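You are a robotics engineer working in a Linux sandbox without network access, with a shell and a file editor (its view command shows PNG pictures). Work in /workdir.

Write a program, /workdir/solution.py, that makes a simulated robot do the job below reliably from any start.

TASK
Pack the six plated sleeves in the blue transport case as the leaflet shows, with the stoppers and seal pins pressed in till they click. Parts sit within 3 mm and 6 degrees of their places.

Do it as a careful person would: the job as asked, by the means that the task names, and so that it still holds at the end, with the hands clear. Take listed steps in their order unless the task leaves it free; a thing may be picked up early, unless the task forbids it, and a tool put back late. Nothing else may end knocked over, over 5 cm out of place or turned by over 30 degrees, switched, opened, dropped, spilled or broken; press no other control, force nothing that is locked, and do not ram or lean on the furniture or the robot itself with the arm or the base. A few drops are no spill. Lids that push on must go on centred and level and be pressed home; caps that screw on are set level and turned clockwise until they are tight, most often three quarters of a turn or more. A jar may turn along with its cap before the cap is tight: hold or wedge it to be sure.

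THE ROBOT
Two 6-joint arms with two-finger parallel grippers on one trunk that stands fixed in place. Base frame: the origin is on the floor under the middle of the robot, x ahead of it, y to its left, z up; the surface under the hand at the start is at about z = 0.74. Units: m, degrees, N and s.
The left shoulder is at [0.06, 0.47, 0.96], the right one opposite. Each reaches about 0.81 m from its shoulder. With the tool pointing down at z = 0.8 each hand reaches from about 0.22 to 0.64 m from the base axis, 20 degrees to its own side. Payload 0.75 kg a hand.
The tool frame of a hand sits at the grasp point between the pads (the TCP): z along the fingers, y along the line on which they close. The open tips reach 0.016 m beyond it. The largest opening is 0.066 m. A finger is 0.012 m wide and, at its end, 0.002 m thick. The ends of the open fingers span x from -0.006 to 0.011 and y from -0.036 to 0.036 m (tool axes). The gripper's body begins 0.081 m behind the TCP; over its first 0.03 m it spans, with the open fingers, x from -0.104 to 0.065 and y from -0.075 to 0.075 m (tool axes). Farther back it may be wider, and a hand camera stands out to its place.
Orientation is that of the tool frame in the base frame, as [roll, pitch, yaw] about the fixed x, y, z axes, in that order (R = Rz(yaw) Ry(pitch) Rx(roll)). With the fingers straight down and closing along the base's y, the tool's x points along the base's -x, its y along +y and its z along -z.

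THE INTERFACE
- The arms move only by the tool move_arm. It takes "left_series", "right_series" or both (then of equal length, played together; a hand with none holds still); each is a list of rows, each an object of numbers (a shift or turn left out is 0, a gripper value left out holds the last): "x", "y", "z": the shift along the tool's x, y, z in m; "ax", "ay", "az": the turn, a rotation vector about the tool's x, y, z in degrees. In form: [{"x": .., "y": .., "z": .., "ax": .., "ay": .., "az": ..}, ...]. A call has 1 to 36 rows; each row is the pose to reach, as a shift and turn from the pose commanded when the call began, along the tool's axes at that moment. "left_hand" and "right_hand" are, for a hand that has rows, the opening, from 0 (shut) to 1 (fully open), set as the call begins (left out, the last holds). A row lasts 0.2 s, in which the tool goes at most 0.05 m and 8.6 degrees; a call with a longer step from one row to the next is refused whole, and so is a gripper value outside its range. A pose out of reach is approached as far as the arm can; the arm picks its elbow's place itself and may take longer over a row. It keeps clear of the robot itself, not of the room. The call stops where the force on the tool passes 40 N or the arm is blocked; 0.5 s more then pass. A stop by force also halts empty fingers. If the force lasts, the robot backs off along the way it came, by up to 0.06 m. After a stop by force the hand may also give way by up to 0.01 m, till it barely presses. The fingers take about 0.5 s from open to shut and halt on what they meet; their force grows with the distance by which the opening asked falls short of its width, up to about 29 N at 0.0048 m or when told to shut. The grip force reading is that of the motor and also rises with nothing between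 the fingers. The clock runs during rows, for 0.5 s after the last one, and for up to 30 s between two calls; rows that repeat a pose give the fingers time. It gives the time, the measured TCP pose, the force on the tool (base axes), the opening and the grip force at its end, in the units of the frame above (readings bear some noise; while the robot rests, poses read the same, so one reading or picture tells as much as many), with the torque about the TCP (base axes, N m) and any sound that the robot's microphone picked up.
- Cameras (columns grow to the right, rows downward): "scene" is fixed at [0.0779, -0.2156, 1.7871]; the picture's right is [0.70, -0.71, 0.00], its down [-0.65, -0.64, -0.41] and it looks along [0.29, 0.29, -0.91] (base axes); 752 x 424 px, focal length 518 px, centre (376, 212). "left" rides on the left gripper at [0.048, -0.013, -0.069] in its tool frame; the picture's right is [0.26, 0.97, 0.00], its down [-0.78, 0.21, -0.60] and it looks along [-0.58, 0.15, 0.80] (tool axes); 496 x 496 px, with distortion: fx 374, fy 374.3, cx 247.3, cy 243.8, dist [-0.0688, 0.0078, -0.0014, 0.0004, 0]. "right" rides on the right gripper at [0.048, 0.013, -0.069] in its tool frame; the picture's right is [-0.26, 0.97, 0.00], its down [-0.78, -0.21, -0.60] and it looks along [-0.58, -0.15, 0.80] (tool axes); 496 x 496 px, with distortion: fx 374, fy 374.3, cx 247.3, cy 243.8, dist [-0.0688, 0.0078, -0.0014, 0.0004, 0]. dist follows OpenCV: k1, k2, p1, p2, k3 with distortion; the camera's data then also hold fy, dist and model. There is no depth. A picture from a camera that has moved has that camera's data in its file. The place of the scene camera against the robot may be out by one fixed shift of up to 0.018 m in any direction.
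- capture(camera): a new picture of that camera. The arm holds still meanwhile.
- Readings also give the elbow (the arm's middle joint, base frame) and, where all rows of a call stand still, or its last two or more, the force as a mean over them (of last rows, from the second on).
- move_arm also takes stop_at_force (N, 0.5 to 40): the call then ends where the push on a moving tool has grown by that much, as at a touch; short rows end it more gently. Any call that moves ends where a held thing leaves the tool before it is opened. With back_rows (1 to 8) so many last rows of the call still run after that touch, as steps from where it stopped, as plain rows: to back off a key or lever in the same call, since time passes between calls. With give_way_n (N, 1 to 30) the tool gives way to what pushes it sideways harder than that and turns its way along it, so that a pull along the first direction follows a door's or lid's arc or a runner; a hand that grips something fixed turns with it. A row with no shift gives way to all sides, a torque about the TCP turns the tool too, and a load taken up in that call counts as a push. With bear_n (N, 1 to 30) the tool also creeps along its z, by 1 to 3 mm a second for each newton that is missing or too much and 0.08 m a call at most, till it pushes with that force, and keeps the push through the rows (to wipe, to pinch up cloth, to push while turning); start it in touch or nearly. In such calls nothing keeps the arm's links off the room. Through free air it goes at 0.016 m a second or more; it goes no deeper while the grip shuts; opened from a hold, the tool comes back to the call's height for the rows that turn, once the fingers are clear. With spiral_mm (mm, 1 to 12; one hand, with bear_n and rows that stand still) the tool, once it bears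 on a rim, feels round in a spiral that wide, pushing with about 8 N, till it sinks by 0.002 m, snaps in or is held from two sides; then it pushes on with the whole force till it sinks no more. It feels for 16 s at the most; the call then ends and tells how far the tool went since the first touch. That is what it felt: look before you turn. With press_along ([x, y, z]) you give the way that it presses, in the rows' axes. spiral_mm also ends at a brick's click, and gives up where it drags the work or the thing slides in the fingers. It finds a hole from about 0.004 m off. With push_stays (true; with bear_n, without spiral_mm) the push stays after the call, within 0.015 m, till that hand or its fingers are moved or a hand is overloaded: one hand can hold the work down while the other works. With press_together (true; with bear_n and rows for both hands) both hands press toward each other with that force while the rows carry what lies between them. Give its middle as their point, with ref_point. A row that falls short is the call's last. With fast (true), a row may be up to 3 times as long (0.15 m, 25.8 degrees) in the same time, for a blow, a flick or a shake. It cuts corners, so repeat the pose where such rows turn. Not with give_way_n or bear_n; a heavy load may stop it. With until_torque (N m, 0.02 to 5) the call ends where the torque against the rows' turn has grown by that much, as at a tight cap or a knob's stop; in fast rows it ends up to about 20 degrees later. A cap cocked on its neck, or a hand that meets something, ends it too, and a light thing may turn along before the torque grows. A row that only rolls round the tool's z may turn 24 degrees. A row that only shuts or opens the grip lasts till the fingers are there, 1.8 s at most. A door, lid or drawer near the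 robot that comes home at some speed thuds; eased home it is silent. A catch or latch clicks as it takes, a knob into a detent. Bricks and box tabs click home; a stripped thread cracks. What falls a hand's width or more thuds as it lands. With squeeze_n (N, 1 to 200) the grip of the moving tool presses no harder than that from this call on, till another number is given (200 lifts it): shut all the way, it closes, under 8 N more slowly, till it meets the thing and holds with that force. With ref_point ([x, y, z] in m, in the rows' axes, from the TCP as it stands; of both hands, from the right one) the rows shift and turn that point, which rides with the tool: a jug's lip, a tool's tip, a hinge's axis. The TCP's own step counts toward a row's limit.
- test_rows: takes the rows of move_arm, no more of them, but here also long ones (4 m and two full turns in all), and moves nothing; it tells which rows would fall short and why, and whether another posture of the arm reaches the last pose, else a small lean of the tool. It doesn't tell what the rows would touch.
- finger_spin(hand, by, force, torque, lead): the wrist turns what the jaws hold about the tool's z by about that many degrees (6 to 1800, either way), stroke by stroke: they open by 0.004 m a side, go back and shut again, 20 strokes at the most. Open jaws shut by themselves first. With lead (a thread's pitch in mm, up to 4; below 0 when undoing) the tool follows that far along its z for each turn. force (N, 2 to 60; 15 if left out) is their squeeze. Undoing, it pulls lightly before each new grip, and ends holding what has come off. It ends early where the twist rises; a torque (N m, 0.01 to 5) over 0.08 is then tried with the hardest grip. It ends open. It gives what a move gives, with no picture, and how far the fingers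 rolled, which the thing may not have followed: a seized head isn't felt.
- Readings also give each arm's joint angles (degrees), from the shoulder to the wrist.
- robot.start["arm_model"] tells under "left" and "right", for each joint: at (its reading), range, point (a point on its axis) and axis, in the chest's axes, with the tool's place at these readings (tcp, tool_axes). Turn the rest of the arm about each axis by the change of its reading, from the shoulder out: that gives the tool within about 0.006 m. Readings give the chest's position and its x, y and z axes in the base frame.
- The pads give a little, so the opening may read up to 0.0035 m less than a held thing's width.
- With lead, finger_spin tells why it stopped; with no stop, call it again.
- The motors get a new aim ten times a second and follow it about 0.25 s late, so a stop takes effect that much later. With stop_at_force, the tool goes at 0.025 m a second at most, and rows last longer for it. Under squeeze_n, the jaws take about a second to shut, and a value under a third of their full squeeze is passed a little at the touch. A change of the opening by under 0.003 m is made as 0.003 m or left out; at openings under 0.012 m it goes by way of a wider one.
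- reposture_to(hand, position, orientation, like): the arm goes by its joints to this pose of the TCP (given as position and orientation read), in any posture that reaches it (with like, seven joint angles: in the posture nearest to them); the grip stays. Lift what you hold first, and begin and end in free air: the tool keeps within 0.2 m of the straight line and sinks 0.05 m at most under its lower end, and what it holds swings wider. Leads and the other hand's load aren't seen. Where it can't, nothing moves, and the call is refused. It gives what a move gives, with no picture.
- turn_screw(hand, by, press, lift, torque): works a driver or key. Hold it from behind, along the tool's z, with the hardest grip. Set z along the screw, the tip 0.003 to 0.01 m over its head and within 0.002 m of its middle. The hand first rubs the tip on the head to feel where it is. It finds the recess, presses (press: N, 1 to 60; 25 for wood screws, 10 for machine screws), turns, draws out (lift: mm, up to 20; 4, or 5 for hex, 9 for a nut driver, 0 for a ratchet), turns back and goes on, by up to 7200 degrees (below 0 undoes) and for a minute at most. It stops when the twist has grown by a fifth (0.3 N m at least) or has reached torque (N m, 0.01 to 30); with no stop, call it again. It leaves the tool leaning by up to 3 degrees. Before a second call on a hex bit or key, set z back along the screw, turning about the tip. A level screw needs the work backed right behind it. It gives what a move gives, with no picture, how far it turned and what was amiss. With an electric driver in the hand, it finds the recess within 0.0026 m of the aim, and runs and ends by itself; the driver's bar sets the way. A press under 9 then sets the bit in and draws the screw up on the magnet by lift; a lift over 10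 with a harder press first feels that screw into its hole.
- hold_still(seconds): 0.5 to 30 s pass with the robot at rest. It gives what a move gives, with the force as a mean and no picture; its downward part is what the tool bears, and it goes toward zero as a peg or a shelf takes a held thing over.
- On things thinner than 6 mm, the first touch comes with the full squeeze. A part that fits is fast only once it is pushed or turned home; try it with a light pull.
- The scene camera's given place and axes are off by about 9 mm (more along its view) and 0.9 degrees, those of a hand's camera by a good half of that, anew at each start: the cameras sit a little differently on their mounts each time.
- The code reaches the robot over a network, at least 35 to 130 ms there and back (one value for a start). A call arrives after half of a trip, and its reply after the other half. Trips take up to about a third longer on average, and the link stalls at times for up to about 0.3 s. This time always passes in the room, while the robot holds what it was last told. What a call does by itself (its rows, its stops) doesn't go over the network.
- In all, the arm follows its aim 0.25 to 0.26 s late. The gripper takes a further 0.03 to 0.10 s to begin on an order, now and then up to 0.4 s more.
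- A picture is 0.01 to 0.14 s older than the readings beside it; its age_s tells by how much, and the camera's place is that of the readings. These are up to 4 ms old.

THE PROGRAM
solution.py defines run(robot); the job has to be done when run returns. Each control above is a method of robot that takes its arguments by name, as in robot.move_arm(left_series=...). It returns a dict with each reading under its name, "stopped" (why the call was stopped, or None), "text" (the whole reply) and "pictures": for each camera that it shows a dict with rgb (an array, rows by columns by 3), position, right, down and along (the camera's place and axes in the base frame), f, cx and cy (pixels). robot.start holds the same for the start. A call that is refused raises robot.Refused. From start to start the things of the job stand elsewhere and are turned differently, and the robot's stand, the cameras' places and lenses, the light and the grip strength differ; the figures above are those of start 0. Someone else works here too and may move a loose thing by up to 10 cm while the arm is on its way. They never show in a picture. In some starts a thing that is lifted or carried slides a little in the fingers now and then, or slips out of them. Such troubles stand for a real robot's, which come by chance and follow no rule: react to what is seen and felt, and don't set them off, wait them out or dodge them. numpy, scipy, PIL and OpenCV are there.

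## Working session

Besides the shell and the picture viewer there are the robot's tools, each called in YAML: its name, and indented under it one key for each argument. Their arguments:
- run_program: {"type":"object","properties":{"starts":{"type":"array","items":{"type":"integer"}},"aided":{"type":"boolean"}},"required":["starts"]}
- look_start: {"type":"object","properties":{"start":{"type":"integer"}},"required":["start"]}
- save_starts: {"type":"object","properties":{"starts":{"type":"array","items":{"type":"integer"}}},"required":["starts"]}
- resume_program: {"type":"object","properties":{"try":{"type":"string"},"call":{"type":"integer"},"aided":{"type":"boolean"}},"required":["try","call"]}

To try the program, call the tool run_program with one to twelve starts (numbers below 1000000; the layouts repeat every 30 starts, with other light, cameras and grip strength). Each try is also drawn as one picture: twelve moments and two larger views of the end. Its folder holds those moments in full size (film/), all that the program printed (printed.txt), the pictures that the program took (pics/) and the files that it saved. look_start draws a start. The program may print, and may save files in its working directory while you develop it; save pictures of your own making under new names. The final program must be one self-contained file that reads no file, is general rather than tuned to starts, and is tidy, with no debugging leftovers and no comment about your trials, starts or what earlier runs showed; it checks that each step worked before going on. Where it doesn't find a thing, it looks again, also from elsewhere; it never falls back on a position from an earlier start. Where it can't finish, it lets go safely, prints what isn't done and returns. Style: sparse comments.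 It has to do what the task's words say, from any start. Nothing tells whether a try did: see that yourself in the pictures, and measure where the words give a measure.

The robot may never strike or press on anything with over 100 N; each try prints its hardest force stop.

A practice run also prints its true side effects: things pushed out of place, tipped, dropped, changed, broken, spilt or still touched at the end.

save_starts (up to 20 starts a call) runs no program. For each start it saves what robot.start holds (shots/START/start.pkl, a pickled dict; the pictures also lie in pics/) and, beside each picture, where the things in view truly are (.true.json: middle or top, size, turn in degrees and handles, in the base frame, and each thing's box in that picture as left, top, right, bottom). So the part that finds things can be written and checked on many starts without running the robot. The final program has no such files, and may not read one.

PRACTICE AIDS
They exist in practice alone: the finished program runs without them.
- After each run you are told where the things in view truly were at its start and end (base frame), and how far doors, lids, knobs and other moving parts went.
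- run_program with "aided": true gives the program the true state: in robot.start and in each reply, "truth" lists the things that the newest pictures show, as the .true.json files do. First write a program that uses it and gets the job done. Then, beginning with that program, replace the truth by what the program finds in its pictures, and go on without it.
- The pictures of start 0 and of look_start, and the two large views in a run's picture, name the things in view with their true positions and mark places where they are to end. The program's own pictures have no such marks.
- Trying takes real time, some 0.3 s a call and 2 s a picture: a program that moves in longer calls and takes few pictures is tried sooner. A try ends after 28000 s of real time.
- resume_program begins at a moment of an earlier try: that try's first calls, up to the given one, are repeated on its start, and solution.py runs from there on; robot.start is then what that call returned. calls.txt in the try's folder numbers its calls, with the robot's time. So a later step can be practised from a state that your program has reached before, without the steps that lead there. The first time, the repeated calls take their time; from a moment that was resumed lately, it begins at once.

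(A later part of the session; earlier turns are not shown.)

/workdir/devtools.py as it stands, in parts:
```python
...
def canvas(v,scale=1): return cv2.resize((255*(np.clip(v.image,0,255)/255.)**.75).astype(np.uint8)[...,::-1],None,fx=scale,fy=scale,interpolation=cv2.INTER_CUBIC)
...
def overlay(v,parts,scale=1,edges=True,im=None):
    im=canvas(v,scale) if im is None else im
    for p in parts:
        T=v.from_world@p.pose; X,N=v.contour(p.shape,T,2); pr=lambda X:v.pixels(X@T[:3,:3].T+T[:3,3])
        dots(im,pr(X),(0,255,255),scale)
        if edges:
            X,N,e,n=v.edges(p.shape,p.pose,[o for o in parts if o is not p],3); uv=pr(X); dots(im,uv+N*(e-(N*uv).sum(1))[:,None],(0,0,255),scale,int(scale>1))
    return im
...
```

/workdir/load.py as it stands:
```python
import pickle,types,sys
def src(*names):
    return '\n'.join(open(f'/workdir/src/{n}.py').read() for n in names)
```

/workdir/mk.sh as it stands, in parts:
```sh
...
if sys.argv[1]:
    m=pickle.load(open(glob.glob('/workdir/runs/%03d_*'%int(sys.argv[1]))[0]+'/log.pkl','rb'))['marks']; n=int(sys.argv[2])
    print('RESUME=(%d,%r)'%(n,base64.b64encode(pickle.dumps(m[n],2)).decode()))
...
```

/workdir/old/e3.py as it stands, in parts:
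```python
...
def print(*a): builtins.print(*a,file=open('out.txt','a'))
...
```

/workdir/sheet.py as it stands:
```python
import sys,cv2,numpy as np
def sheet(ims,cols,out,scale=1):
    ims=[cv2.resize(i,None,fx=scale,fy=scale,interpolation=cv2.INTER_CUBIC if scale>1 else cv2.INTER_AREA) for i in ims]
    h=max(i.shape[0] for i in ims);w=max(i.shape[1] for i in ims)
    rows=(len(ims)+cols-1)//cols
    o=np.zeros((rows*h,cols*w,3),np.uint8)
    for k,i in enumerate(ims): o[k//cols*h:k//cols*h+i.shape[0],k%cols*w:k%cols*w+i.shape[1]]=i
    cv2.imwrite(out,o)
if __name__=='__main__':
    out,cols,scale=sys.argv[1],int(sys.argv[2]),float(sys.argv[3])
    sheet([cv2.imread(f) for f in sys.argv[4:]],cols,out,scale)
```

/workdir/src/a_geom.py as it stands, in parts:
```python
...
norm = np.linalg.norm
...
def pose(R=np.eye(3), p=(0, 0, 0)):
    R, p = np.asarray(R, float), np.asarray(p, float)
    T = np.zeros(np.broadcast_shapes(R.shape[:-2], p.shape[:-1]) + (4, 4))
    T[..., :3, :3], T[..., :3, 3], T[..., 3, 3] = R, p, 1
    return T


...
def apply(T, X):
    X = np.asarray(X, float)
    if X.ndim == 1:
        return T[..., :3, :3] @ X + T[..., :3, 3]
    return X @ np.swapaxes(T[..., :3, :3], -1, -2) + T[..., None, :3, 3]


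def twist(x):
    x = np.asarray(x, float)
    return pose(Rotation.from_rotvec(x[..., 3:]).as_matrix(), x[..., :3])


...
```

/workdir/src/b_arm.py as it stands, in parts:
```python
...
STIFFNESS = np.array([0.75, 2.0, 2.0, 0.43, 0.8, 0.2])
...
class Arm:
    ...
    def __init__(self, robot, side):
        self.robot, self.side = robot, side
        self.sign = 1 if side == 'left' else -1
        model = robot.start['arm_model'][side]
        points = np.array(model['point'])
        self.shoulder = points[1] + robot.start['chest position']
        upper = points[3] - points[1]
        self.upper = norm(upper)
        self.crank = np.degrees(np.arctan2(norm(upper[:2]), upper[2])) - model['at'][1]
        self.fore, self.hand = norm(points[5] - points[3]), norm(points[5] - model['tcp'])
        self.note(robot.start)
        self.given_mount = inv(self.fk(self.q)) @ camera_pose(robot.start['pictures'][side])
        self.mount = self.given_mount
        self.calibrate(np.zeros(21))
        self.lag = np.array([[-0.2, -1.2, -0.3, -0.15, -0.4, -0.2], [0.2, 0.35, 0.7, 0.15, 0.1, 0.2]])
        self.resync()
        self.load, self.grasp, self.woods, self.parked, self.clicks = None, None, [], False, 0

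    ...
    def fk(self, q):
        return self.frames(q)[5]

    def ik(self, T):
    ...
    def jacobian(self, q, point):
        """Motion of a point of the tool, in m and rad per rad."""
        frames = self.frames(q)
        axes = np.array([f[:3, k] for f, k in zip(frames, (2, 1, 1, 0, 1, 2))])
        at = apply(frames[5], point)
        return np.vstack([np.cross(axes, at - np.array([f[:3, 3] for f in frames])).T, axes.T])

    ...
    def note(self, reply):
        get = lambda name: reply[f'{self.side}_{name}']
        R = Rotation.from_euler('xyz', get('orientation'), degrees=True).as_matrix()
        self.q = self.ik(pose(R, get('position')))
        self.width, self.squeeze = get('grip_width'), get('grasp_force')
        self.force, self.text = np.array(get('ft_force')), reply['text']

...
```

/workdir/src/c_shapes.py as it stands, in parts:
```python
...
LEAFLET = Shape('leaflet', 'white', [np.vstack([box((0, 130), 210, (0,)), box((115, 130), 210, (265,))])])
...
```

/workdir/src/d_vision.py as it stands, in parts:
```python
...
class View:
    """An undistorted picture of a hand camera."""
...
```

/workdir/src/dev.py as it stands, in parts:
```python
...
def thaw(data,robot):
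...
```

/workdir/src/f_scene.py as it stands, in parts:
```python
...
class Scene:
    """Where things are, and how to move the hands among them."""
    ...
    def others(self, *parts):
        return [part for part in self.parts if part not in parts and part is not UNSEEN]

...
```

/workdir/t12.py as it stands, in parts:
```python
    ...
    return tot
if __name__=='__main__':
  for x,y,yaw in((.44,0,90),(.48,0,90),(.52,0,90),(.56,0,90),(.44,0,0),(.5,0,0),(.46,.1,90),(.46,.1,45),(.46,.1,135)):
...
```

```bash
cd /workdir && cat runs/014_start0/out.txt | cut -c1-200
```

```text
left off [-0.64 -0.1  -0.14  1.61  0.65 -1.99] mount [-4.73 -2.14 -9.9 ] [ 0.02  0.5  -0.11] n 15
right off [-0.19  0.09 -0.71  0.37  1.92  1.01] mount [-4.65 -1.21  1.74] [-0.62 -0.11  0.72] n 15
case(468 48 760 y88)  leaflet(749 105 872 y1)  hood(356 -274 784 y75)  rack(584 342 749 y81)  pin block(348 81 750 y90)  sleeve(316 366 769 y-14)  sleeve(446 341 769 y-14)  sleeve(306 282 769 y-9)  sl
== call 109 t None real 158 long divider
   left [0.62 0.34 0.77] goal 0 cost 4.2 grasp [-11.   0.  24.] tilt 10
   locate 111 long divider 82 84 [-0.2  0.3  0.1  0.  -0.1  0.1] sd [0.24 1.17 1.02]
   locate 113 long divider 87 87 [-0.1  0.1  0.3 -0.2  0.1 -0. ] sd [0.33 0.99 1.2 ]
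   at grasp [ 0.3 -0.5  0.7  0.3 -0.5 -0.1] q [ -7.79  58.49  47.28 -13.14  75.14  95.8 ]
   gripped 0.002 29.2 [-0.6  0.5 -2.9  0.2 -0.5 -0.2]
   in hand 126 long divider 143 148 [-0.4  0.1 -0.9  1.7  0.  -0.2] sd [1.1  0.28 1.11] [0.39 1.93 0.37] w 0.002
== call 126 t None real 173 picked
   in hand 128 long divider 145 148 [-0.9 -0.2  1.1 -0.8  2.1  0.4] sd [0.53 0.21 0.83] [0.33 1.7  0.33] w 0.002
   locate 128 case 130 130 [-0.2  1.   0.3  0.1 -0.  -0.1] sd [0.09 0.38 0.23]
   off [ 0.1  2.4 -1.2  0.9  2.  -0.1]
   in hand 135 long divider 145 147 [ 0.  -0.   0.2 -0.3  0.7 -0.1] sd [0.51 0.21 0.76] [0.33 1.79 0.35] w 0.002
   locate 135 case 144 147 [ 0.1  0.2  0.2  0.1 -0.2 -0.1] sd [0.09 0.35 0.23]
   off [-0.7  0.4  0.6 -0.6  1.4 -0.1]
   put [-0.1 -1.7 -2.1 -0.4  0.   0.4] F [ 5.2 -4.6 -4.3] w 0.002
   put [-0.3  0.2  0.6  0.1  0.1 -0.2] F [-1.5  0.4  2.4] w 0.002
   put [-0.6 -0.5 -1.3 -0.3 -0.1  0.3] F [-9.2  8.2  0.1] w 0.002
   put [-0.4  0.1  1.6  0.1  0.2 -0. ] F [ 1.2 -1.8 -3.1] w 0.002
   put [ 0.7  0.8  2.8  0.  -0.1  0.2] F [-0.4  0.9  2.3] w 0.002
   put [-1.  -0.1 -0.7 -0.1  0.   0.3] F [-5.7  4.2  1.6] w 0.002
   put [-0.5  0.3  1.1  0.   0.   0.1] F [-6.3  5.7  1.2] w 0.002
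   put [ 1.9  2.8  3.6  0.6 -0.5  0.3] F [ 1.2 -0.6  2.5] w 0.002
   locate 153 case 143 149 [ 3.1 -2.6  0.4  0.1 -0.2  0.3] sd [0.09 0.28 0.15]
   locate 153 long divider 56 57 [ 0.4 -0.7  0.2 -0.1  0.5  0.1] sd [0.39 1.02 1.45]
   TRUE long divider [0. 0. 1.] 0.0 [0.744, 0.778]
== call 154 t None real 196 short divider
   left [0.58 0.34 0.77] goal 1 cost 3.9 grasp [-20.   0.  24.] tilt 5
   locate 156 short divider 117 121 [-0.4  0.  -0.  -0.1 -0.2  0.3] sd [0.24 1.06 1.16]
   locate 158 short divider 132 137 [-0.3  0.2  0.1 -0.1 -0.2 -0. ] sd [0.24 0.78 1.03]
   at grasp [ 1.2  0.4  1.2  0.1  0.1 -0.3] q [-9.   49.05 65.57 -7.49 65.32 93.51]
   gripped 0.002 29.0 [ 1.1  0.8  1.4 -0.   0.  -0.4]
   in hand 168 short divider 56 62 [-0.8 -0.1 -0.1  0.4  0.3 -0.1] sd [0.47 0.27 1.17] [0.32 1.38 0.74] w 0.002
== call 168 t None real 207 picked
   in hand 170 short divider 40 45 [ 0.1  0.  -0.   0.1  0.1  0.1] sd [0.48 0.29 1.24] [0.38 1.25 0.93] w 0.002
   locate 170 case 173 175 [-0.1 -0.3  0.5 -0.   0.1  0.1] sd [0.08 0.2  0.22]
   off [ 1.7  2.4 -1.4  0.3 -0.2  0. ]
   in hand 177 short divider 43 48 [-0.  -0.  -0.   0.  -0.1  0. ] sd [0.47 0.29 1.22] [0.36 1.2  0.9 ] w 0.002
   locate 177 case 182 188 [-0.1 -0.1  0.5  0.   0.1  0. ] sd [0.07 0.16 0.18]
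   off [-0.1  1.2 -1.9  0.1  0.2 -0.1]
   in hand 181 short divider 43 48 [-0.  -0.   0.1 -0.  -0.1  0.1] sd [0.47 0.29 1.22] [0.36 1.21 0.9 ] w 0.002
   locate 181 case 193 198 [-0.1  0.   0.8 -0.   0.2 -0. ] sd [0.07 0.13 0.14]
   off [ 0.1 -0.3  0.3 -0.   0.1  0.4]
   put [ 0.3  0.5 -2.3 -0.   0.3  0.1] F [-8.3  9.  -0.2] w 0.002
   put [-0.1  0.6 -0.5 -0.   0.2 -0.2] F [ 1.6 -1.1  3.3] w 0.002
   put [ 0.5 -1.1  1.9  0.1 -0.1 -0.2] F [-0.2 -0.6  2.7] w 0.002
   put [ 0.1  0.3 -0.3  0.2  0.  -0.1] F [ 10.7 -10.1  -3.6] w 0.002
   put [-1.7  1.1 -2.   0.3  0.1  0.3] F [-6.7  7.2  0.7] w 0.002
   put [ 0.4 -0.5  1.6 -0.2 -0.2  0.2] F [-8.3  9.3  1.6] w 0.002
   put [-0.1  0.4  0.6  0.  -0.1 -0.2] F [0.4 0.  3.1] w 0.002
   put [ 1.9 -0.7  2.8 -0.4 -0.3  0.3] F [-3.8  3.2  2.2] w 0.002
   locate 199 case 280 292 [ 3.3 -1.3  1.1  0.2  1.1  0. ] sd [0.07 0.18 0.21]
   locate 199 short divider 30 30 [ 0.   0.9  0.  -0.  -0.   0.1] sd [4.   0.69 1.5 ]
   TRUE short divider [-23.01   0.6    1.  ] 90.0 [0.744, 0.778]
== call 200 t None real 235 short divider
   left [0.55 0.35 0.77] goal 0 cost 4.4 grasp [-20.   0.  24.] tilt 10
   locate 202 short divider 115 118 [ 0.8  0.  -0.2  0.2 -0.3  0.6] sd [0.23 1.29 1.19]
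   locate 204 short divider 139 141 [ 0.2 -0.2 -0.4  0.3 -0.2  0. ] sd [0.23 0.89 1.07]
   at grasp [ 0.9 -0.   0.7 -0.   0.6 -0.2] q [ -7.25  42.69  78.45 -12.83  59.34  98.31]
   gripped 0.002 29.5 [ 0.9  0.1  0.7 -0.   0.6 -0.1]
   in hand 218 short divider 59 65 [-0.7 -0.1  0.1  0.6  0.6 -0.3] sd [0.48 0.27 1.16] [0.3  1.35 0.72] w 0.002
== call 218 t None real 249 picked
   in hand 220 short divider 34 39 [-0.1  0.  -0.1 -0.  -0.4  0.2] sd [0.69 0.32 1.41] [0.93 2.22 0.99] w 0.002
   locate 220 case 255 264 [ 0.2  0.7  0.4 -0.1  0.2 -0.1] sd [0.07 0.1  0.18]
   off [ 1.5  1.3 -3.4  0.3 -0.5  0.1]
   in hand 223 short divider 34 38 [-0.1 -0.  -0.   0.1 -0.   0.1] sd [0.68 0.32 1.41] [0.94 2.25 0.97] w 0.002
   locate 223 case 237 248 [ 0.1 -0.1  0.5 -0.1  0.1 -0. ] sd [0.07 0.12 0.18]
   off [ 0.2 -0.1 -0.1  0.2 -0.2 -0.1]
   put [-0.4  1.5 -4.5  0.4  0.4 -0.1] F [ 13.  -16.4  -3. ] w 0.002
   put [-1.7  1.6 -3.   0.3  0.4  0.4] F [ 1.8 -1.2 -3.2] w 0.002
   put [-2.9  1.1 -3.2  0.6  0.5 -0.1] F [-9.8 12.9  0.7] w 0.002
   put [-2.1  1.1 -4.6  0.1  0.2 -0. ] F [ 12.2 -14.9  -3.4] w 0.002
   put [-1.7  1.2 -1.6 -0.   0.2  0. ] F [-4.7  6.4  1.9] w 0.002
   put [-2.4  1.3 -2.8  0.3  0.4 -0.4] F [-9.7 11.8  1.4] w 0.002
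   put [-1.4  0.2 -0.5 -0.1  0.1 -0.2] F [ 0.7 -2.   3.7] w 0.002
   put [-1.5  0.6  2.3 -0.1  0.1  0. ] F [-4.9  5.1  5.6] w 0.002
   locate 241 case 357 365 [ 1.   0.6  0.6  0.   0.  -0.2] sd [0.07 0.09 0.17]
   locate 241 short divider 24 24 [ 0.   0.4  0.  -0.  -0.   0.1] sd [4.   0.84 1.5 ]
   TRUE short divider [22.02 -0.23  1.  ] 91.0 [0.744, 0.778]
   TRUE short divider [-23.02   0.2    1.  ] 91.0 [0.744, 0.778]
== call 242 t None real 272 sleeve
   left [0.45 0.24 0.77] goal 5 cost 3.2 grasp [-0.  0. 50.] tilt 0
   locate 244 sleeve 87 103 [ 0.4 -0.4 -0.3 -0.1 -0.1  0. ] sd [0.34 0.13 0.42]
   locate 246 sleeve 64 98 [-0.5  0.1 -0.1  0.  -0.2  0. ] sd [0.27 0.15 0.55]
   at grasp [-0.2  0.3  1.6  0.2 -0.3 -0.2] q [-29.89  33.01  92.59  -1.67  53.05  -1.78]
   gripped 0.0336 29.3 [-0.3  0.5  1.6  0.1 -0.3 -0.4]
   in hand 260 sleeve 63 90 [-0.   0.  -0.1  0.5  0.3 -0. ] sd [0.38 0.21 0.45] [0.41 0.45 1.45] w 0.0336
== call 260 t None real 288 picked
   in hand 262 sleeve 30 87 [-0.2 -0.3  0.2  0.4 -4.7  0. ] sd [0.41 0.25 0.53] [0.94 1.35 1.47] w 0.0336
   locate 262 case 208 214 [-0.   0.2  0.3  0.   0.1  0.1] sd [0.08 0.11 0.22]
   off [-0.4  1.6 -4.1  0.5  0.5  0. ]
   in hand 266 sleeve 32 86 [-0.2 -0.3  0.2  0.3 -5.   0. ] sd [0.4  0.25 0.52] [0.81 1.25 1.47] w 0.0336
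   locate 266 case 206 211 [ 0.2  0.   0.7  0.   0.1 -0. ] sd [0.08 0.11 0.23]
   off [ 0.3  0.5 -1.1  0.6  0.2  0.3]
   put [ 0.2 -0.1 -0.9  0.2 -0.   0. ] F [ 3.9 -4.1 -5.7] w 0.0336
   put [ 1.4 -1.3  0.8 -0.1 -0.3 -0. ] F [ 12.  -12.7  -6.6] w 0.0336
   put [-1.  -1.5  2.1 -0.3  0.2  0. ] F [ 6.5 -6.6  7. ] w 0.0336
   locate 277 case 231 237 [-0.1  0.1  0.3  0.   0.2 -0. ] sd [0.08 0.1  0.21]
   locate 277 sleeve 43 74 [-1.3 -1.2  1.1 -0.1  0.   0. ] sd [0.45 0.28 0.8 ]
   TRUE plated sleeve [-44.2  -23.56  13.  ] 132.0 [0.744, 0.802]
== call 278 t None real 306 sleeve
   left [0.38 0.3  0.77] goal 3 cost 3.2 grasp [ 0. -0. 50.] tilt 5
   locate 280 sleeve 73 106 [ 0.5 -0.2 -0.8 -0.  -0.2  0. ] sd [0.24 0.15 0.47]
   locate 282 sleeve 72 104 [ 0.   0.1 -0.3 -0.1 -0.2  0. ] sd [0.27 0.13 0.48]
   at grasp [ 0.  -0.1  0.2  0.2 -0.2 -0.2] q [-27.11  16.86 121.69  -1.91  35.16   1.55]
   gripped 0.0339 28.6 [-0.1 -0.1  0.3  0.2 -0.2 -0.2]
   in hand 295 sleeve 65 95 [-0.5 -0.1 -0.3  0.1  0.4 -0. ] sd [0.43 0.23 0.48] [0.43 0.51 1.45] w 0.0339
== call 295 t None real 321 picked
   in hand 297 sleeve 48 97 [ 0.2 -0.1 -0.3  0.1  0.1  0. ] sd [0.49 0.25 0.55] [0.58 0.61 1.46] w 0.0339
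   locate 297 case 197 201 [-0.1  0.2  0.5 -0.1  0.1 -0. ] sd [0.09 0.11 0.19]
   off [-1.9  1.2 -7.8  0.7  1.   0.1]
   in hand 304 sleeve 47 96 [ 0.1 -0.1 -0.2  0.3  0.1 -0.1] sd [0.49 0.25 0.55] [0.69 0.62 1.47] w 0.0339
   locate 304 case 182 188 [ 0.3  0.   0.6 -0.   0.1  0.1] sd [0.09 0.12 0.19]
   off [ 0.7 -0.2 -4.1  0.2  1.4  0.4]
   put [-0.8 -0.6 -2.1 -0.1 -0.  -0.2] F [  9.9 -11.5  -5.4] w 0.0339
   put [-0.3 -0.3 -1.7 -0.2  0.  -0.2] F [-6.2  7.1 -2.3] w 0.0339
   put [ 1.2  0.3  2.3 -0.  -0.3  0. ] F [-0.5 -0.1  2. ] w 0.0339
   locate 317 case 198 201 [-0.2 -0.   0.7 -0.1  0.1 -0.1] sd [0.1  0.13 0.19]
   locate 317 sleeve 53 74 [ 0.9  0.8  1.9 -0.  -0.   0. ] sd [0.45 0.27 0.67]
   TRUE plated sleeve [ -0.27 -21.02  13.  ] 271.0 [0.744, 0.802]
   TRUE plated sleeve [-44.2  -23.56  13.  ] 132.0 [0.744, 0.802]
== call 318 t None real 349 sleeve
   left [0.45 0.34 0.77] goal 3 cost 3.2 grasp [ 0.  0. 50.] tilt 5
   locate 320 sleeve 92 105 [ 0.8 -0.1 -0.1 -0.1  0.1 -0. ] sd [0.37 0.11 0.41]
   locate 322 sleeve 76 104 [-0.4 -0.1 -0.2 -0.1 -0.2  0. ] sd [0.29 0.13 0.5 ]
   at grasp [-0.2 -0.3  0.3  0.  -0.2 -0.3] q [-18.3   23.01 110.84  -0.97  39.89  -3.64]
   gripped 0.0339 28.8 [-0.2  0.   0.4 -0.1 -0.2 -0.7]
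   in hand 335 sleeve 65 95 [-0.  -0.   0.  -0.1  0.4 -0.1] sd [0.48 0.26 0.54] [0.43 0.56 1.46] w 0.0339
== call 335 t None real 364 picked
   in hand 337 sleeve 49 95 [ 0.1 -0.1 -0.3  0.3 -0.2  0. ] sd [0.48 0.24 0.53] [0.58 0.67 1.47] w 0.0339
   locate 337 case 80 81 [-0.2 -0.1  0.5 -0.   0.  -0. ] sd [0.13 0.15 0.35]
   off [-0.2  1.3 -5.3  0.1  0.3 -0.1]
   in hand 344 sleeve 48 96 [-0.1  0.   0.1 -0.1  0.1 -0. ] sd [0.49 0.25 0.54] [0.53 0.67 1.46] w 0.0339
   locate 344 case 87 87 [-0.1 -0.   0.6 -0.1  0.   0. ] sd [0.12 0.15 0.34]
   off [-0.   0.2 -0.2 -0.   1.   0. ]
   put [-0.2  0.5 -0.3  0.4 -0.2 -0.4] F [ 0.7 -1.4 -6.2] w 0.0339
   put [-1.3  0.1 -1.  -0.1  0.2  0. ] F [-7.9  6.6 -2.1] w 0.0339
   put [-0.  -0.1  2.3 -0.1  0.1 -0.4] F [-7.7  6.8  2.2] w 0.0339
   locate 357 case 90 94 [ 0.2  0.   0.3  0.   0.  -0. ] sd [0.12 0.15 0.39]
   locate 357 sleeve 53 81 [-0.   0.4  1.4  0.  -0.  -0. ] sd [0.45 0.28 0.66]
   TRUE plated sleeve [ -0.27 -21.02  13.  ] 271.0 [0.744, 0.802]
   TRUE plated sleeve [-45.81  22.41  13.  ] 119.0 [0.744, 0.802]
   TRUE plated sleeve [-44.2  -23.56  13.  ] 132.0 [0.744, 0.802]
== call 358 t None real 389 sleeve
   left [0.63 0.19 0.77] goal 1 cost 3.5 grasp [ 0. -0. 50.] tilt 20
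   locate 360 sleeve 0 112 [0. 0. 0. 0. 0. 0.] sd [4.  4.  1.5]
Traceback (most recent call last):
  File "solution.py", line 1335, in run
    main(S)
    ~~~~^^^
  File "solution.py", line 1348, in main
    for shape in (LONG,SHORT,SLEEVE,STOPPER,HOOD,PIN): S.fill(shape)
                                                       ~~~~~~^^^^^^^
  File "solution.py", line 1259, in fill
    self.pick(move)
    ~~~~~~~~~^^^^^^
  File "solution.py", line 1147, in pick
    raise Trouble('not there')
<run_path>.Trouble: not there

end real 393
```

View /workdir/runs/014_start0/film.png

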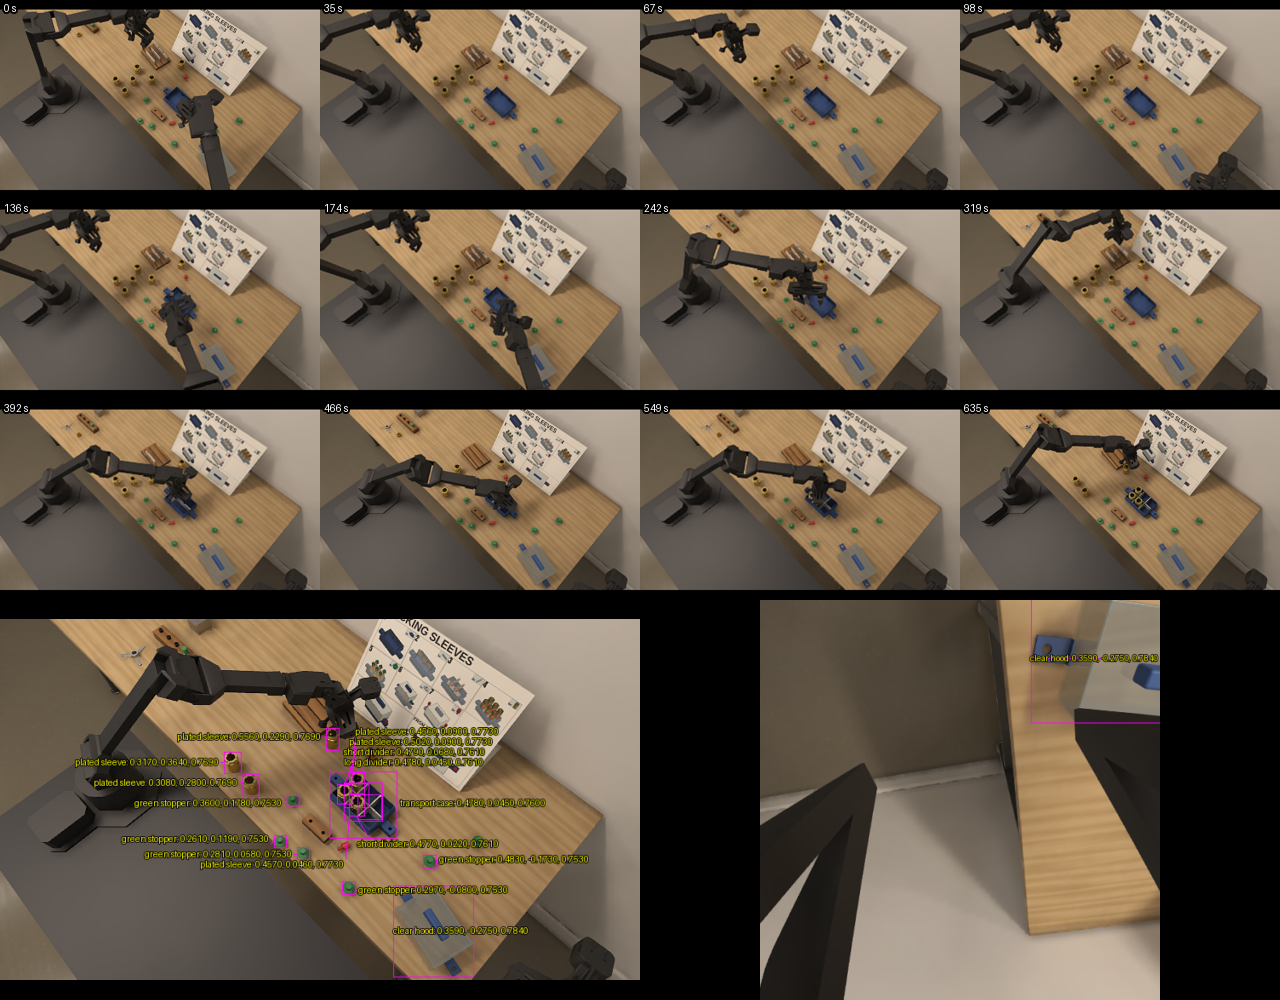

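```bash
cd /workdir && cat > rv.py <<'EOF'
# rv.py run cols scale call...  : overlay of believed state on the pictures
from devtools import *
import glob,sys
exec('\n'.join(open(f).read() for f in sorted(glob.glob('/workdir/src/[a-z]_*.py'))+['/workdir/src/dev.py']))
Scene.see=_see
def dbg(*a): print(*a)
_runs={}
def getrun(run):
    if run not in _runs: _runs[run]=pickle.load(open(glob.glob('/workdir/runs/%03d_*'%run)[0]+'/log.pkl','rb'))
    return _runs[run]
def shot(run,n):
    D=getrun(run); _,side,st=[s for s in D['shots'] if s[0]==n][0]
    S=thaw(st,None); arm=S.arms[side=='right']; x=[l for l in D['log'] if l[3]==n][0][2]
    return S,arm,View(arm,x['pictures'][side])
def draw(run,n,scale=1,raw=False):
    S,arm,v=shot(run,n)
    P=[p for p in S.others() if p.shape is not LEAFLET and apply(v.from_world,p.centre)[2]>0 and norm(p.centre-v.pose[:3,3])<.45]
    im=canvas(v,scale) if raw else overlay(v,P,scale); cv2.putText(im,str(n),(5,20),0,.7,(0,255,0),2); return im
if __name__=='__main__':
    run,cols,scale=int(sys.argv[1]),int(sys.argv[2]),float(sys.argv[3])
    sheet([draw(run,abs(int(n)),1,int(n)<0) for n in sys.argv[4:]],cols,'v/a.png',scale)
EOF
python3 rv.py 14 3 1 113 135 153 177 246 266 277 304 357
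```

```text
(no output)
```

View /workdir/v/a.png

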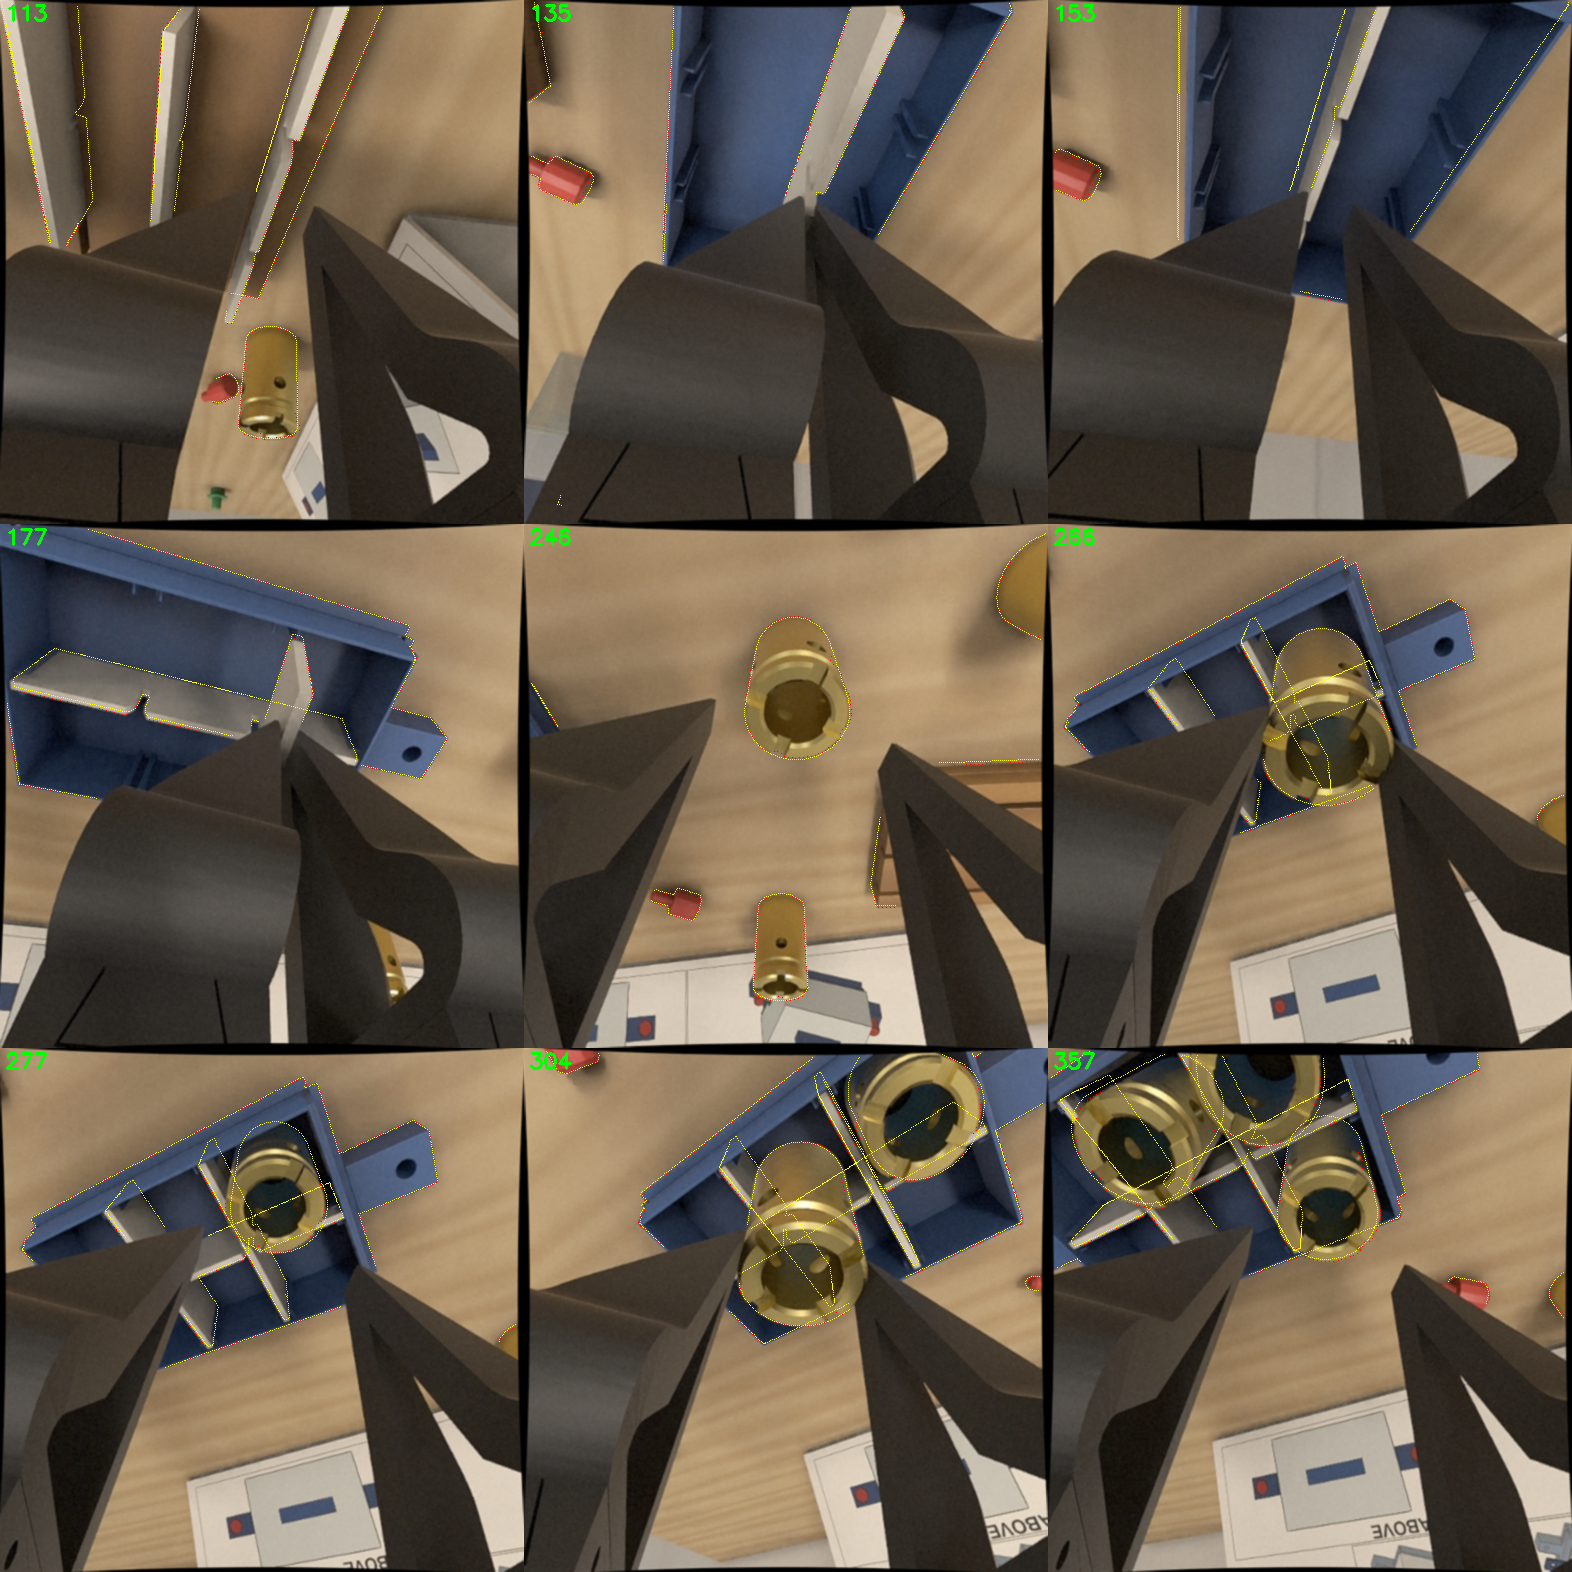

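```bash
cd /workdir && cat > jt.py <<'EOF'
from rv import *
def track(run,side,lo,hi):
    D=getrun(run); st=[s for s in D['shots'] if s[2] and s[0]<=lo][-1]; S=thaw(st[2],None); a=S.arms[side=='right']
    cmd=a.fk(a.command); last=None; out=[]
    for n,k,x,i in D['log'][1:]:
        if i<=st[0] or i>hi or n!='move_arm' or side+'_series' not in k: continue
        rows=np.array([[r[c] for c in('x','y','z','ax','ay','az')] for r in k[side+'_series']]); rows[:,3:]=np.radians(rows[:,3:])
        q0,c0=a.q,a.ik(cmd); cmd=cmd@twist(rows[-1]); a.note(x); c=a.ik(cmd)
        out.append((i,len(rows),c-c0,a.q-q0,c-a.q,a.q))
    return out
if __name__=='__main__':
  for i,n,dc,dq,e,q in track(int(sys.argv[1]),sys.argv[2],int(sys.argv[3]),int(sys.argv[4])):
    f=lambda v:' '.join('%6.2f'%x for x in v)
    print(i,'%2d'%n,'dc',f(dc[[0,1,2,4]]),'| dq',f(dq[[0,1,2,4]]),'| lead',f(e[[0,1,2,4]]))
EOF
python3 jt.py 14 left 218 240; echo; python3 jt.py 14 left 295 316
```

```text
219 30 dc -42.69  20.44 -38.67  16.09 | dq -42.28  19.20 -38.95  15.92 | lead  -0.25  -0.56   0.68  -0.36
221  3 dc  -0.00  -1.39  -0.45   0.04 | dq  -0.01   0.12  -0.83   0.52 | lead  -0.24  -2.06   1.06  -0.85
222  3 dc   0.00   0.00   0.00   0.36 | dq  -0.04   0.06  -0.17   0.42 | lead  -0.20  -2.12   1.22  -0.91
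224  3 dc   0.52   1.86   0.47  -0.60 | dq   0.27   0.50   0.13  -0.49 | lead   0.05  -0.76   1.56  -1.02
225  3 dc  -0.27   0.00   0.00  -0.00 | dq  -0.02   0.23   0.18  -0.12 | lead  -0.20  -0.99   1.38  -0.89
226  3 dc  -0.05  -1.34  -0.51   0.01 | dq  -0.01  -0.04  -0.60  -0.15 | lead  -0.24  -2.29   1.46  -0.72
227  3 dc  -0.06   0.00   0.00   0.53 | dq  -0.09  -0.07   0.83   0.10 | lead  -0.21  -2.22   0.64  -0.30
228  3 dc  -0.06  -0.20   1.51  -1.31 | dq  -0.10  -0.06   0.88  -0.79 | lead  -0.17  -2.35   1.27  -0.82
230  4 dc   0.56   2.62  -2.50   1.25 | dq   0.16   1.25  -2.36   1.29 | lead   0.23  -0.98   1.14  -0.86
232 12 dc  -1.63  -5.68   9.80  -8.76 | dq  -1.28  -4.44  10.69  -9.57 | lead  -0.11  -2.22   0.25  -0.05
234  4 dc   0.00   2.18   0.66  -1.33 | dq   0.02   0.40   0.59  -1.05 | lead  -0.14  -0.44   0.32  -0.33
235  4 dc   0.00   0.79   0.41  -1.18 | dq  -0.04   1.09   0.02  -0.78 | lead  -0.09  -0.74   0.71  -0.73
236  4 dc   0.00   0.67   0.25  -0.91 | dq   0.01   0.39   0.41  -1.26 | lead  -0.10  -0.45   0.55  -0.38
237  3 dc   0.00   0.44   0.12  -0.55 | dq   0.00   0.13   0.18  -0.29 | lead  -0.11  -0.14   0.48  -0.64
239  2 dc   0.00   0.00   0.00   0.00 | dq  -0.01   0.01  -0.05   0.05 | lead  -0.10  -0.15   0.53  -0.69
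240 12 dc   0.00  -4.93  -0.73   4.43 | dq  -0.01  -2.46  -1.00   4.56 | lead  -0.09  -2.63   0.80  -0.82

296 31 dc -19.25  38.31 -67.69  31.33 | dq -19.28  37.87 -69.21  32.07 | lead  -0.07  -0.90   1.15  -1.04
298  3 dc   0.26  -1.01  -1.80   1.15 | dq   0.03  -0.03  -0.87   0.49 | lead   0.16  -1.87   0.22  -0.38
299  3 dc  -0.00   0.00  -0.23   0.33 | dq   0.10  -0.01  -0.66   0.71 | lead   0.06  -1.87   0.65  -0.76
300  3 dc   0.00   0.00   0.00   0.31 | dq  -0.01   0.01  -0.32   0.50 | lead   0.07  -1.87   0.97  -0.95
301  3 dc  -0.00  -0.00  -0.32   0.47 | dq   0.01   0.08  -0.48   0.64 | lead   0.05  -1.95   1.13  -1.12
302  3 dc   0.00   2.26   0.08  -0.21 | dq   0.03   1.01   0.56  -0.80 | lead   0.03  -0.70   0.65  -0.53
303  3 dc  -0.00  -1.98  -0.48  -0.04 | dq   0.03   0.08  -1.13   0.58 | lead  -0.01  -2.75   1.30  -1.15
305  4 dc  -0.17  -1.86   3.94  -3.27 | dq  -0.01  -1.59   4.22  -3.74 | lead  -0.17  -3.03   1.02  -0.67
306  3 dc   0.00  -0.07   0.00  -0.32 | dq  -0.03  -0.24   0.14  -0.41 | lead  -0.14  -2.86   0.88  -0.58
307  3 dc   0.00   0.00   0.00   0.10 | dq  -0.06  -0.01  -0.03   0.03 | lead  -0.09  -2.85   0.92  -0.50
308  3 dc   0.00   0.00   0.00   0.20 | dq   0.02  -0.28   0.61  -0.19 | lead  -0.11  -2.57   0.30  -0.12
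309 13 dc   0.28   4.23   2.21  -4.26 | dq   0.19   2.42   1.88  -3.83 | lead  -0.02  -0.76   0.63  -0.55
310  3 dc  -0.29  -0.00   0.00  -0.46 | dq  -0.04   0.08  -0.04  -0.11 | lead  -0.26  -0.84   0.67  -0.90
311  3 dc  -0.00   0.00   0.00  -0.34 | dq  -0.04   0.06   0.05  -0.51 | lead  -0.22  -0.90   0.62  -0.73
312  3 dc   0.00   0.00   0.00  -0.05 | dq  -0.00  -0.01   0.03  -0.02 | lead  -0.22  -0.90   0.59  -0.76
313  3 dc  -0.09   0.60  -0.00  -0.44 | dq  -0.03   0.24   0.04  -0.53 | lead  -0.28  -0.54   0.55  -0.68
315  2 dc   0.00   0.00   0.00   0.00 | dq  -0.04  -0.01   0.02  -0.02 | lead  -0.24  -0.53   0.53  -0.65
316 12 dc   0.00  -4.81  -1.81   4.86 | dq  -0.12  -2.97  -1.75   4.62 | lead  -0.13  -2.36   0.47  -0.42
```

```bash
cd /workdir && cat > jt.py <<'EOF'
from rv import *
def track(run,side,lo,hi):
    D=getrun(run); st=[s for s in D['shots'] if s[2] and s[0]<=lo][-1]; S=thaw(st[2],None); a=S.arms[side=='right']
    cmd=a.fk(a.command); last=None; out=[]
    for n,k,x,i in D['log'][1:]:
        if i<=st[0] or i>hi or n!='move_arm' or side+'_series' not in k: continue
        rows=np.array([[r[c] for c in('x','y','z','ax','ay','az')] for r in k[side+'_series']]); rows[:,3:]=np.radians(rows[:,3:])
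        q0,c0=a.q,a.ik(cmd); path=cmd@twist(rows); cmd=path[-1]; a.note(x); c=a.ik(cmd)
        F=np.array(x.get(side+'_mean force',x[side+'_ft_force'])); tau=a.jacobian(a.q,(0,0,0)).T@np.r_[F,x[side+'_moment']]
        out.append((i,len(rows),c-c0,a.q-q0,c-a.q,a.q,-tau/STIFFNESS,path,a,k))
    return out
if __name__=='__main__':
  for i,n,dc,dq,e,q,t,*_ in track(int(sys.argv[1]),sys.argv[2],int(sys.argv[3]),int(sys.argv[4])):
    f=lambda v:' '.join('%6.2f'%x for x in v)
    print(i,'%2d'%n,'q3 %3.0f'%q[2],'dc',f(dc[[1,2,4]]),'| dq',f(dq[[1,2,4]]),'| lead',f(e[[0,1,2,4]]),'| true',f(t[[0,1,2,4]]))
EOF
python3 jt.py 14 left 218 240; echo; python3 jt.py 14 left 278 316; python3 -c "
from rv import *
print([k for k in getrun(14)['log'][300][2]])"
```

```text
219 30 q3  38 dc  20.44 -38.67  16.09 | dq  19.20 -38.95  15.92 | lead  -0.25  -0.56   0.68  -0.36 | true  -0.21   0.72   0.69   0.86
221  3 q3  38 dc  -1.39  -0.45   0.04 | dq   0.12  -0.83   0.52 | lead  -0.24  -2.06   1.06  -0.85 | true  -0.28  -0.17   0.35   1.29
222  3 q3  37 dc   0.00   0.00   0.36 | dq   0.06  -0.17   0.42 | lead  -0.20  -2.12   1.22  -0.91 | true   0.18  -0.32   0.08   0.81
224  3 q3  38 dc   1.86   0.47  -0.60 | dq   0.50   0.13  -0.49 | lead   0.05  -0.76   1.56  -1.02 | true  -0.21   0.67   0.43   0.18
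225  3 q3  38 dc   0.00   0.00  -0.00 | dq   0.23   0.18  -0.12 | lead  -0.20  -0.99   1.38  -0.89 | true  -0.78   0.72   0.52   0.36
226  3 q3  37 dc  -1.34  -0.51   0.01 | dq  -0.04  -0.60  -0.15 | lead  -0.24  -2.29   1.46  -0.72 | true  -0.25   0.71   1.66   3.82
227  3 q3  38 dc   0.00   0.00   0.53 | dq  -0.07   0.83   0.10 | lead  -0.21  -2.22   0.64  -0.30 | true   0.92   0.46   1.94   4.96
228  3 q3  39 dc  -0.20   1.51  -1.31 | dq  -0.06   0.88  -0.79 | lead  -0.17  -2.35   1.27  -0.82 | true  -0.43  -0.73  -0.16   0.67
230  4 q3  36 dc   2.62  -2.50   1.25 | dq   1.25  -2.36   1.29 | lead   0.23  -0.98   1.14  -0.86 | true  -0.92  -0.84  -1.71  -3.77
232 12 q3  47 dc  -5.68   9.80  -8.76 | dq  -4.44  10.69  -9.57 | lead  -0.11  -2.22   0.25  -0.05 | true   0.50   0.33   1.94   4.43
234  4 q3  48 dc   2.18   0.66  -1.33 | dq   0.40   0.59  -1.05 | lead  -0.14  -0.44   0.32  -0.33 | true  -0.49  -0.07  -0.79  -1.94
235  4 q3  48 dc   0.79   0.41  -1.18 | dq   1.09   0.02  -0.78 | lead  -0.09  -0.74   0.71  -0.73 | true  -0.37  -0.77  -1.80  -3.50
236  4 q3  48 dc   0.67   0.25  -0.91 | dq   0.39   0.41  -1.26 | lead  -0.10  -0.45   0.55  -0.38 | true   0.60   1.19   0.77   0.40
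237  3 q3  48 dc   0.44   0.12  -0.55 | dq   0.13   0.18  -0.29 | lead  -0.11  -0.14   0.48  -0.64 | true   0.21   0.94  -0.24  -1.86
239  2 q3  48 dc   0.00   0.00   0.00 | dq   0.01  -0.05   0.05 | lead  -0.10  -0.15   0.53  -0.69 | true  -0.18  -0.46  -0.75  -1.21
240 12 q3  47 dc  -4.93  -0.73   4.43 | dq  -2.46  -1.00   4.56 | lead  -0.09  -2.63   0.80  -0.82 | true   0.44  -0.84   0.16   1.60

279 21 q3 116 dc -28.51  56.82 -30.07 | dq -30.52  57.25 -30.76 | lead   0.08  -0.13   0.28  -0.18 | true  -0.40   0.42   0.05  -0.30
281  4 q3 121 dc  -2.02   4.57  -2.56 | dq  -2.18   4.46  -2.53 | lead   0.11   0.02   0.39  -0.21 | true   0.26   0.69   0.60   0.16
283  4 q3 121 dc   1.05   0.56  -1.81 | dq   1.06   0.53  -1.89 | lead   0.01   0.01   0.42  -0.13 | true   0.10   0.53   0.50   0.17
284  3 q3 121 dc  -0.00   0.00  -0.20 | dq   0.00   0.05  -0.05 | lead  -0.10   0.01   0.37  -0.28 | true   0.03   0.51   0.53   0.20
285  3 q3 121 dc  -0.00   0.00  -0.17 | dq   0.04  -0.02   0.06 | lead  -0.11  -0.03   0.38  -0.51 | true  -0.09   0.56   0.36  -0.03
286  3 q3 122 dc   0.00  -0.00  -0.20 | dq  -0.05   0.15  -0.69 | lead  -0.13   0.02   0.23  -0.02 | true   0.04   0.47   0.23   0.06
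287  3 q3 122 dc  -0.00   0.00  -0.47 | dq   0.09  -0.06  -0.22 | lead  -0.07  -0.07   0.29  -0.26 | true   0.37   0.41   0.25  -0.15
288  3 q3 122 dc   0.00   0.00   0.35 | dq   0.03   0.10   0.09 | lead  -0.10  -0.09   0.20  -0.01 | true  -0.12   0.51   0.74   0.64
289  9 q3 122 dc   2.76   0.23  -1.62 | dq   2.55   0.09  -1.25 | lead  -0.19   0.11   0.34  -0.38 | true   0.29   0.45   0.19  -0.06
290  3 q3 122 dc   0.00   0.00  -0.59 | dq   0.05   0.05  -0.51 | lead  -0.21   0.06   0.29  -0.46 | true   0.15   0.32  -0.08  -0.45
291  3 q3 122 dc   0.00   0.00  -0.31 | dq   0.07  -0.06  -0.72 | lead  -0.13  -0.01   0.34  -0.05 | true  -0.37   0.54   0.50   0.17
292  3 q3 122 dc   0.00   0.00   0.26 | dq   0.02   0.00   0.38 | lead  -0.16  -0.03   0.34  -0.17 | true   0.70   0.37   0.22  -0.10
293  2 q3 122 dc   0.00   0.00   0.00 | dq   0.03  -0.02  -0.01 | lead  -0.17  -0.06   0.36  -0.16 | true  -0.10   0.76   0.47   0.06
294 12 q3 121 dc  -6.22  -1.17   5.46 | dq  -4.94  -0.45   5.60 | lead  -0.10  -1.33  -0.36  -0.30 | true  -0.03  -1.27  -0.78   0.07
296 31 q3  52 dc  38.31 -67.69  31.33 | dq  37.87 -69.21  32.07 | lead  -0.07  -0.90   1.15  -1.04 | true  -0.26   0.36   0.22  -0.02
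298  3 q3  51 dc  -1.01  -1.80   1.15 | dq  -0.03  -0.87   0.49 | lead   0.16  -1.87   0.22  -0.38 | true  -0.73  -1.45  -1.28  -1.23
299  3 q3  50 dc   0.00  -0.23   0.33 | dq  -0.01  -0.66   0.71 | lead   0.06  -1.87   0.65  -0.76 | true  -0.01  -1.90  -1.76  -1.88
300  3 q3  50 dc   0.00   0.00   0.31 | dq   0.01  -0.32   0.50 | lead   0.07  -1.87   0.97  -0.95 | true  -0.18  -1.27  -1.33  -1.62
301  3 q3  50 dc  -0.00  -0.32   0.47 | dq   0.08  -0.48   0.64 | lead   0.05  -1.95   1.13  -1.12 | true   0.47  -1.38  -1.59  -2.16
302  3 q3  50 dc   2.26   0.08  -0.21 | dq   1.01   0.56  -0.80 | lead   0.03  -0.70   0.65  -0.53 | true  -0.09   0.18   0.18   0.14
303  3 q3  49 dc  -1.98  -0.48  -0.04 | dq   0.08  -1.13   0.58 | lead  -0.01  -2.75   1.30  -1.15 | true   0.58  -1.33  -0.32   0.93
305  4 q3  53 dc  -1.86   3.94  -3.27 | dq  -1.59   4.22  -3.74 | lead  -0.17  -3.03   1.02  -0.67 | true   0.05  -0.32   1.68   4.32
306  3 q3  53 dc  -0.07   0.00  -0.32 | dq  -0.24   0.14  -0.41 | lead  -0.14  -2.86   0.88  -0.58 | true  -0.55  -0.13   1.82   4.39
307  3 q3  53 dc   0.00   0.00   0.10 | dq  -0.01  -0.03   0.03 | lead  -0.09  -2.85   0.92  -0.50 | true   0.31  -0.81   0.97   3.31
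308  3 q3  54 dc   0.00   0.00   0.20 | dq  -0.28   0.61  -0.19 | lead  -0.11  -2.57   0.30  -0.12 | true   0.44  -0.77   1.10   3.47
309 13 q3  56 dc   4.23   2.21  -4.26 | dq   2.42   1.88  -3.83 | lead  -0.02  -0.76   0.63  -0.55 | true  -0.12  -0.58  -0.91  -1.30
310  3 q3  56 dc   0.00   0.00  -0.46 | dq   0.08  -0.04  -0.11 | lead  -0.26  -0.84   0.67  -0.90 | true   0.11  -0.42  -0.96  -1.84
311  3 q3  56 dc   0.00   0.00  -0.34 | dq   0.06   0.05  -0.51 | lead  -0.22  -0.90   0.62  -0.73 | true  -0.23  -0.16   0.07   0.21
312  3 q3  56 dc   0.00   0.00  -0.05 | dq  -0.01   0.03  -0.02 | lead  -0.22  -0.90   0.59  -0.76 | true  -0.25  -1.31  -1.66  -2.27
313  3 q3  56 dc   0.60   0.00  -0.44 | dq   0.24   0.04  -0.53 | lead  -0.28  -0.54   0.55  -0.68 | true   0.40   0.42   0.12  -0.38
315  2 q3  56 dc   0.00   0.00   0.00 | dq  -0.01   0.02  -0.02 | lead  -0.24  -0.53   0.53  -0.65 | true  -0.03   0.31   0.40   0.54
316 12 q3  54 dc  -4.81  -1.81   4.86 | dq  -2.97  -1.75   4.62 | lead  -0.13  -2.36   0.47  -0.42 | true  -0.43  -0.49   0.59   1.87
['stopped', 'text', 'time_s', 'left_position', 'left_orientation', 'left_ft_force', 'left_moment', 'left_grip_width', 'left_grasp_force', 'left_joint angles', 'left_elbow', 'right_position', 'right_orientation', 'right_ft_force', 'right_moment', 'right_grip_width', 'right_grasp_force', 'right_joint angles', 'right_elbow', "left joints allow a turn about the tool's z of", 'chest position', 'chest axes', 'truth', 'pictures']
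```

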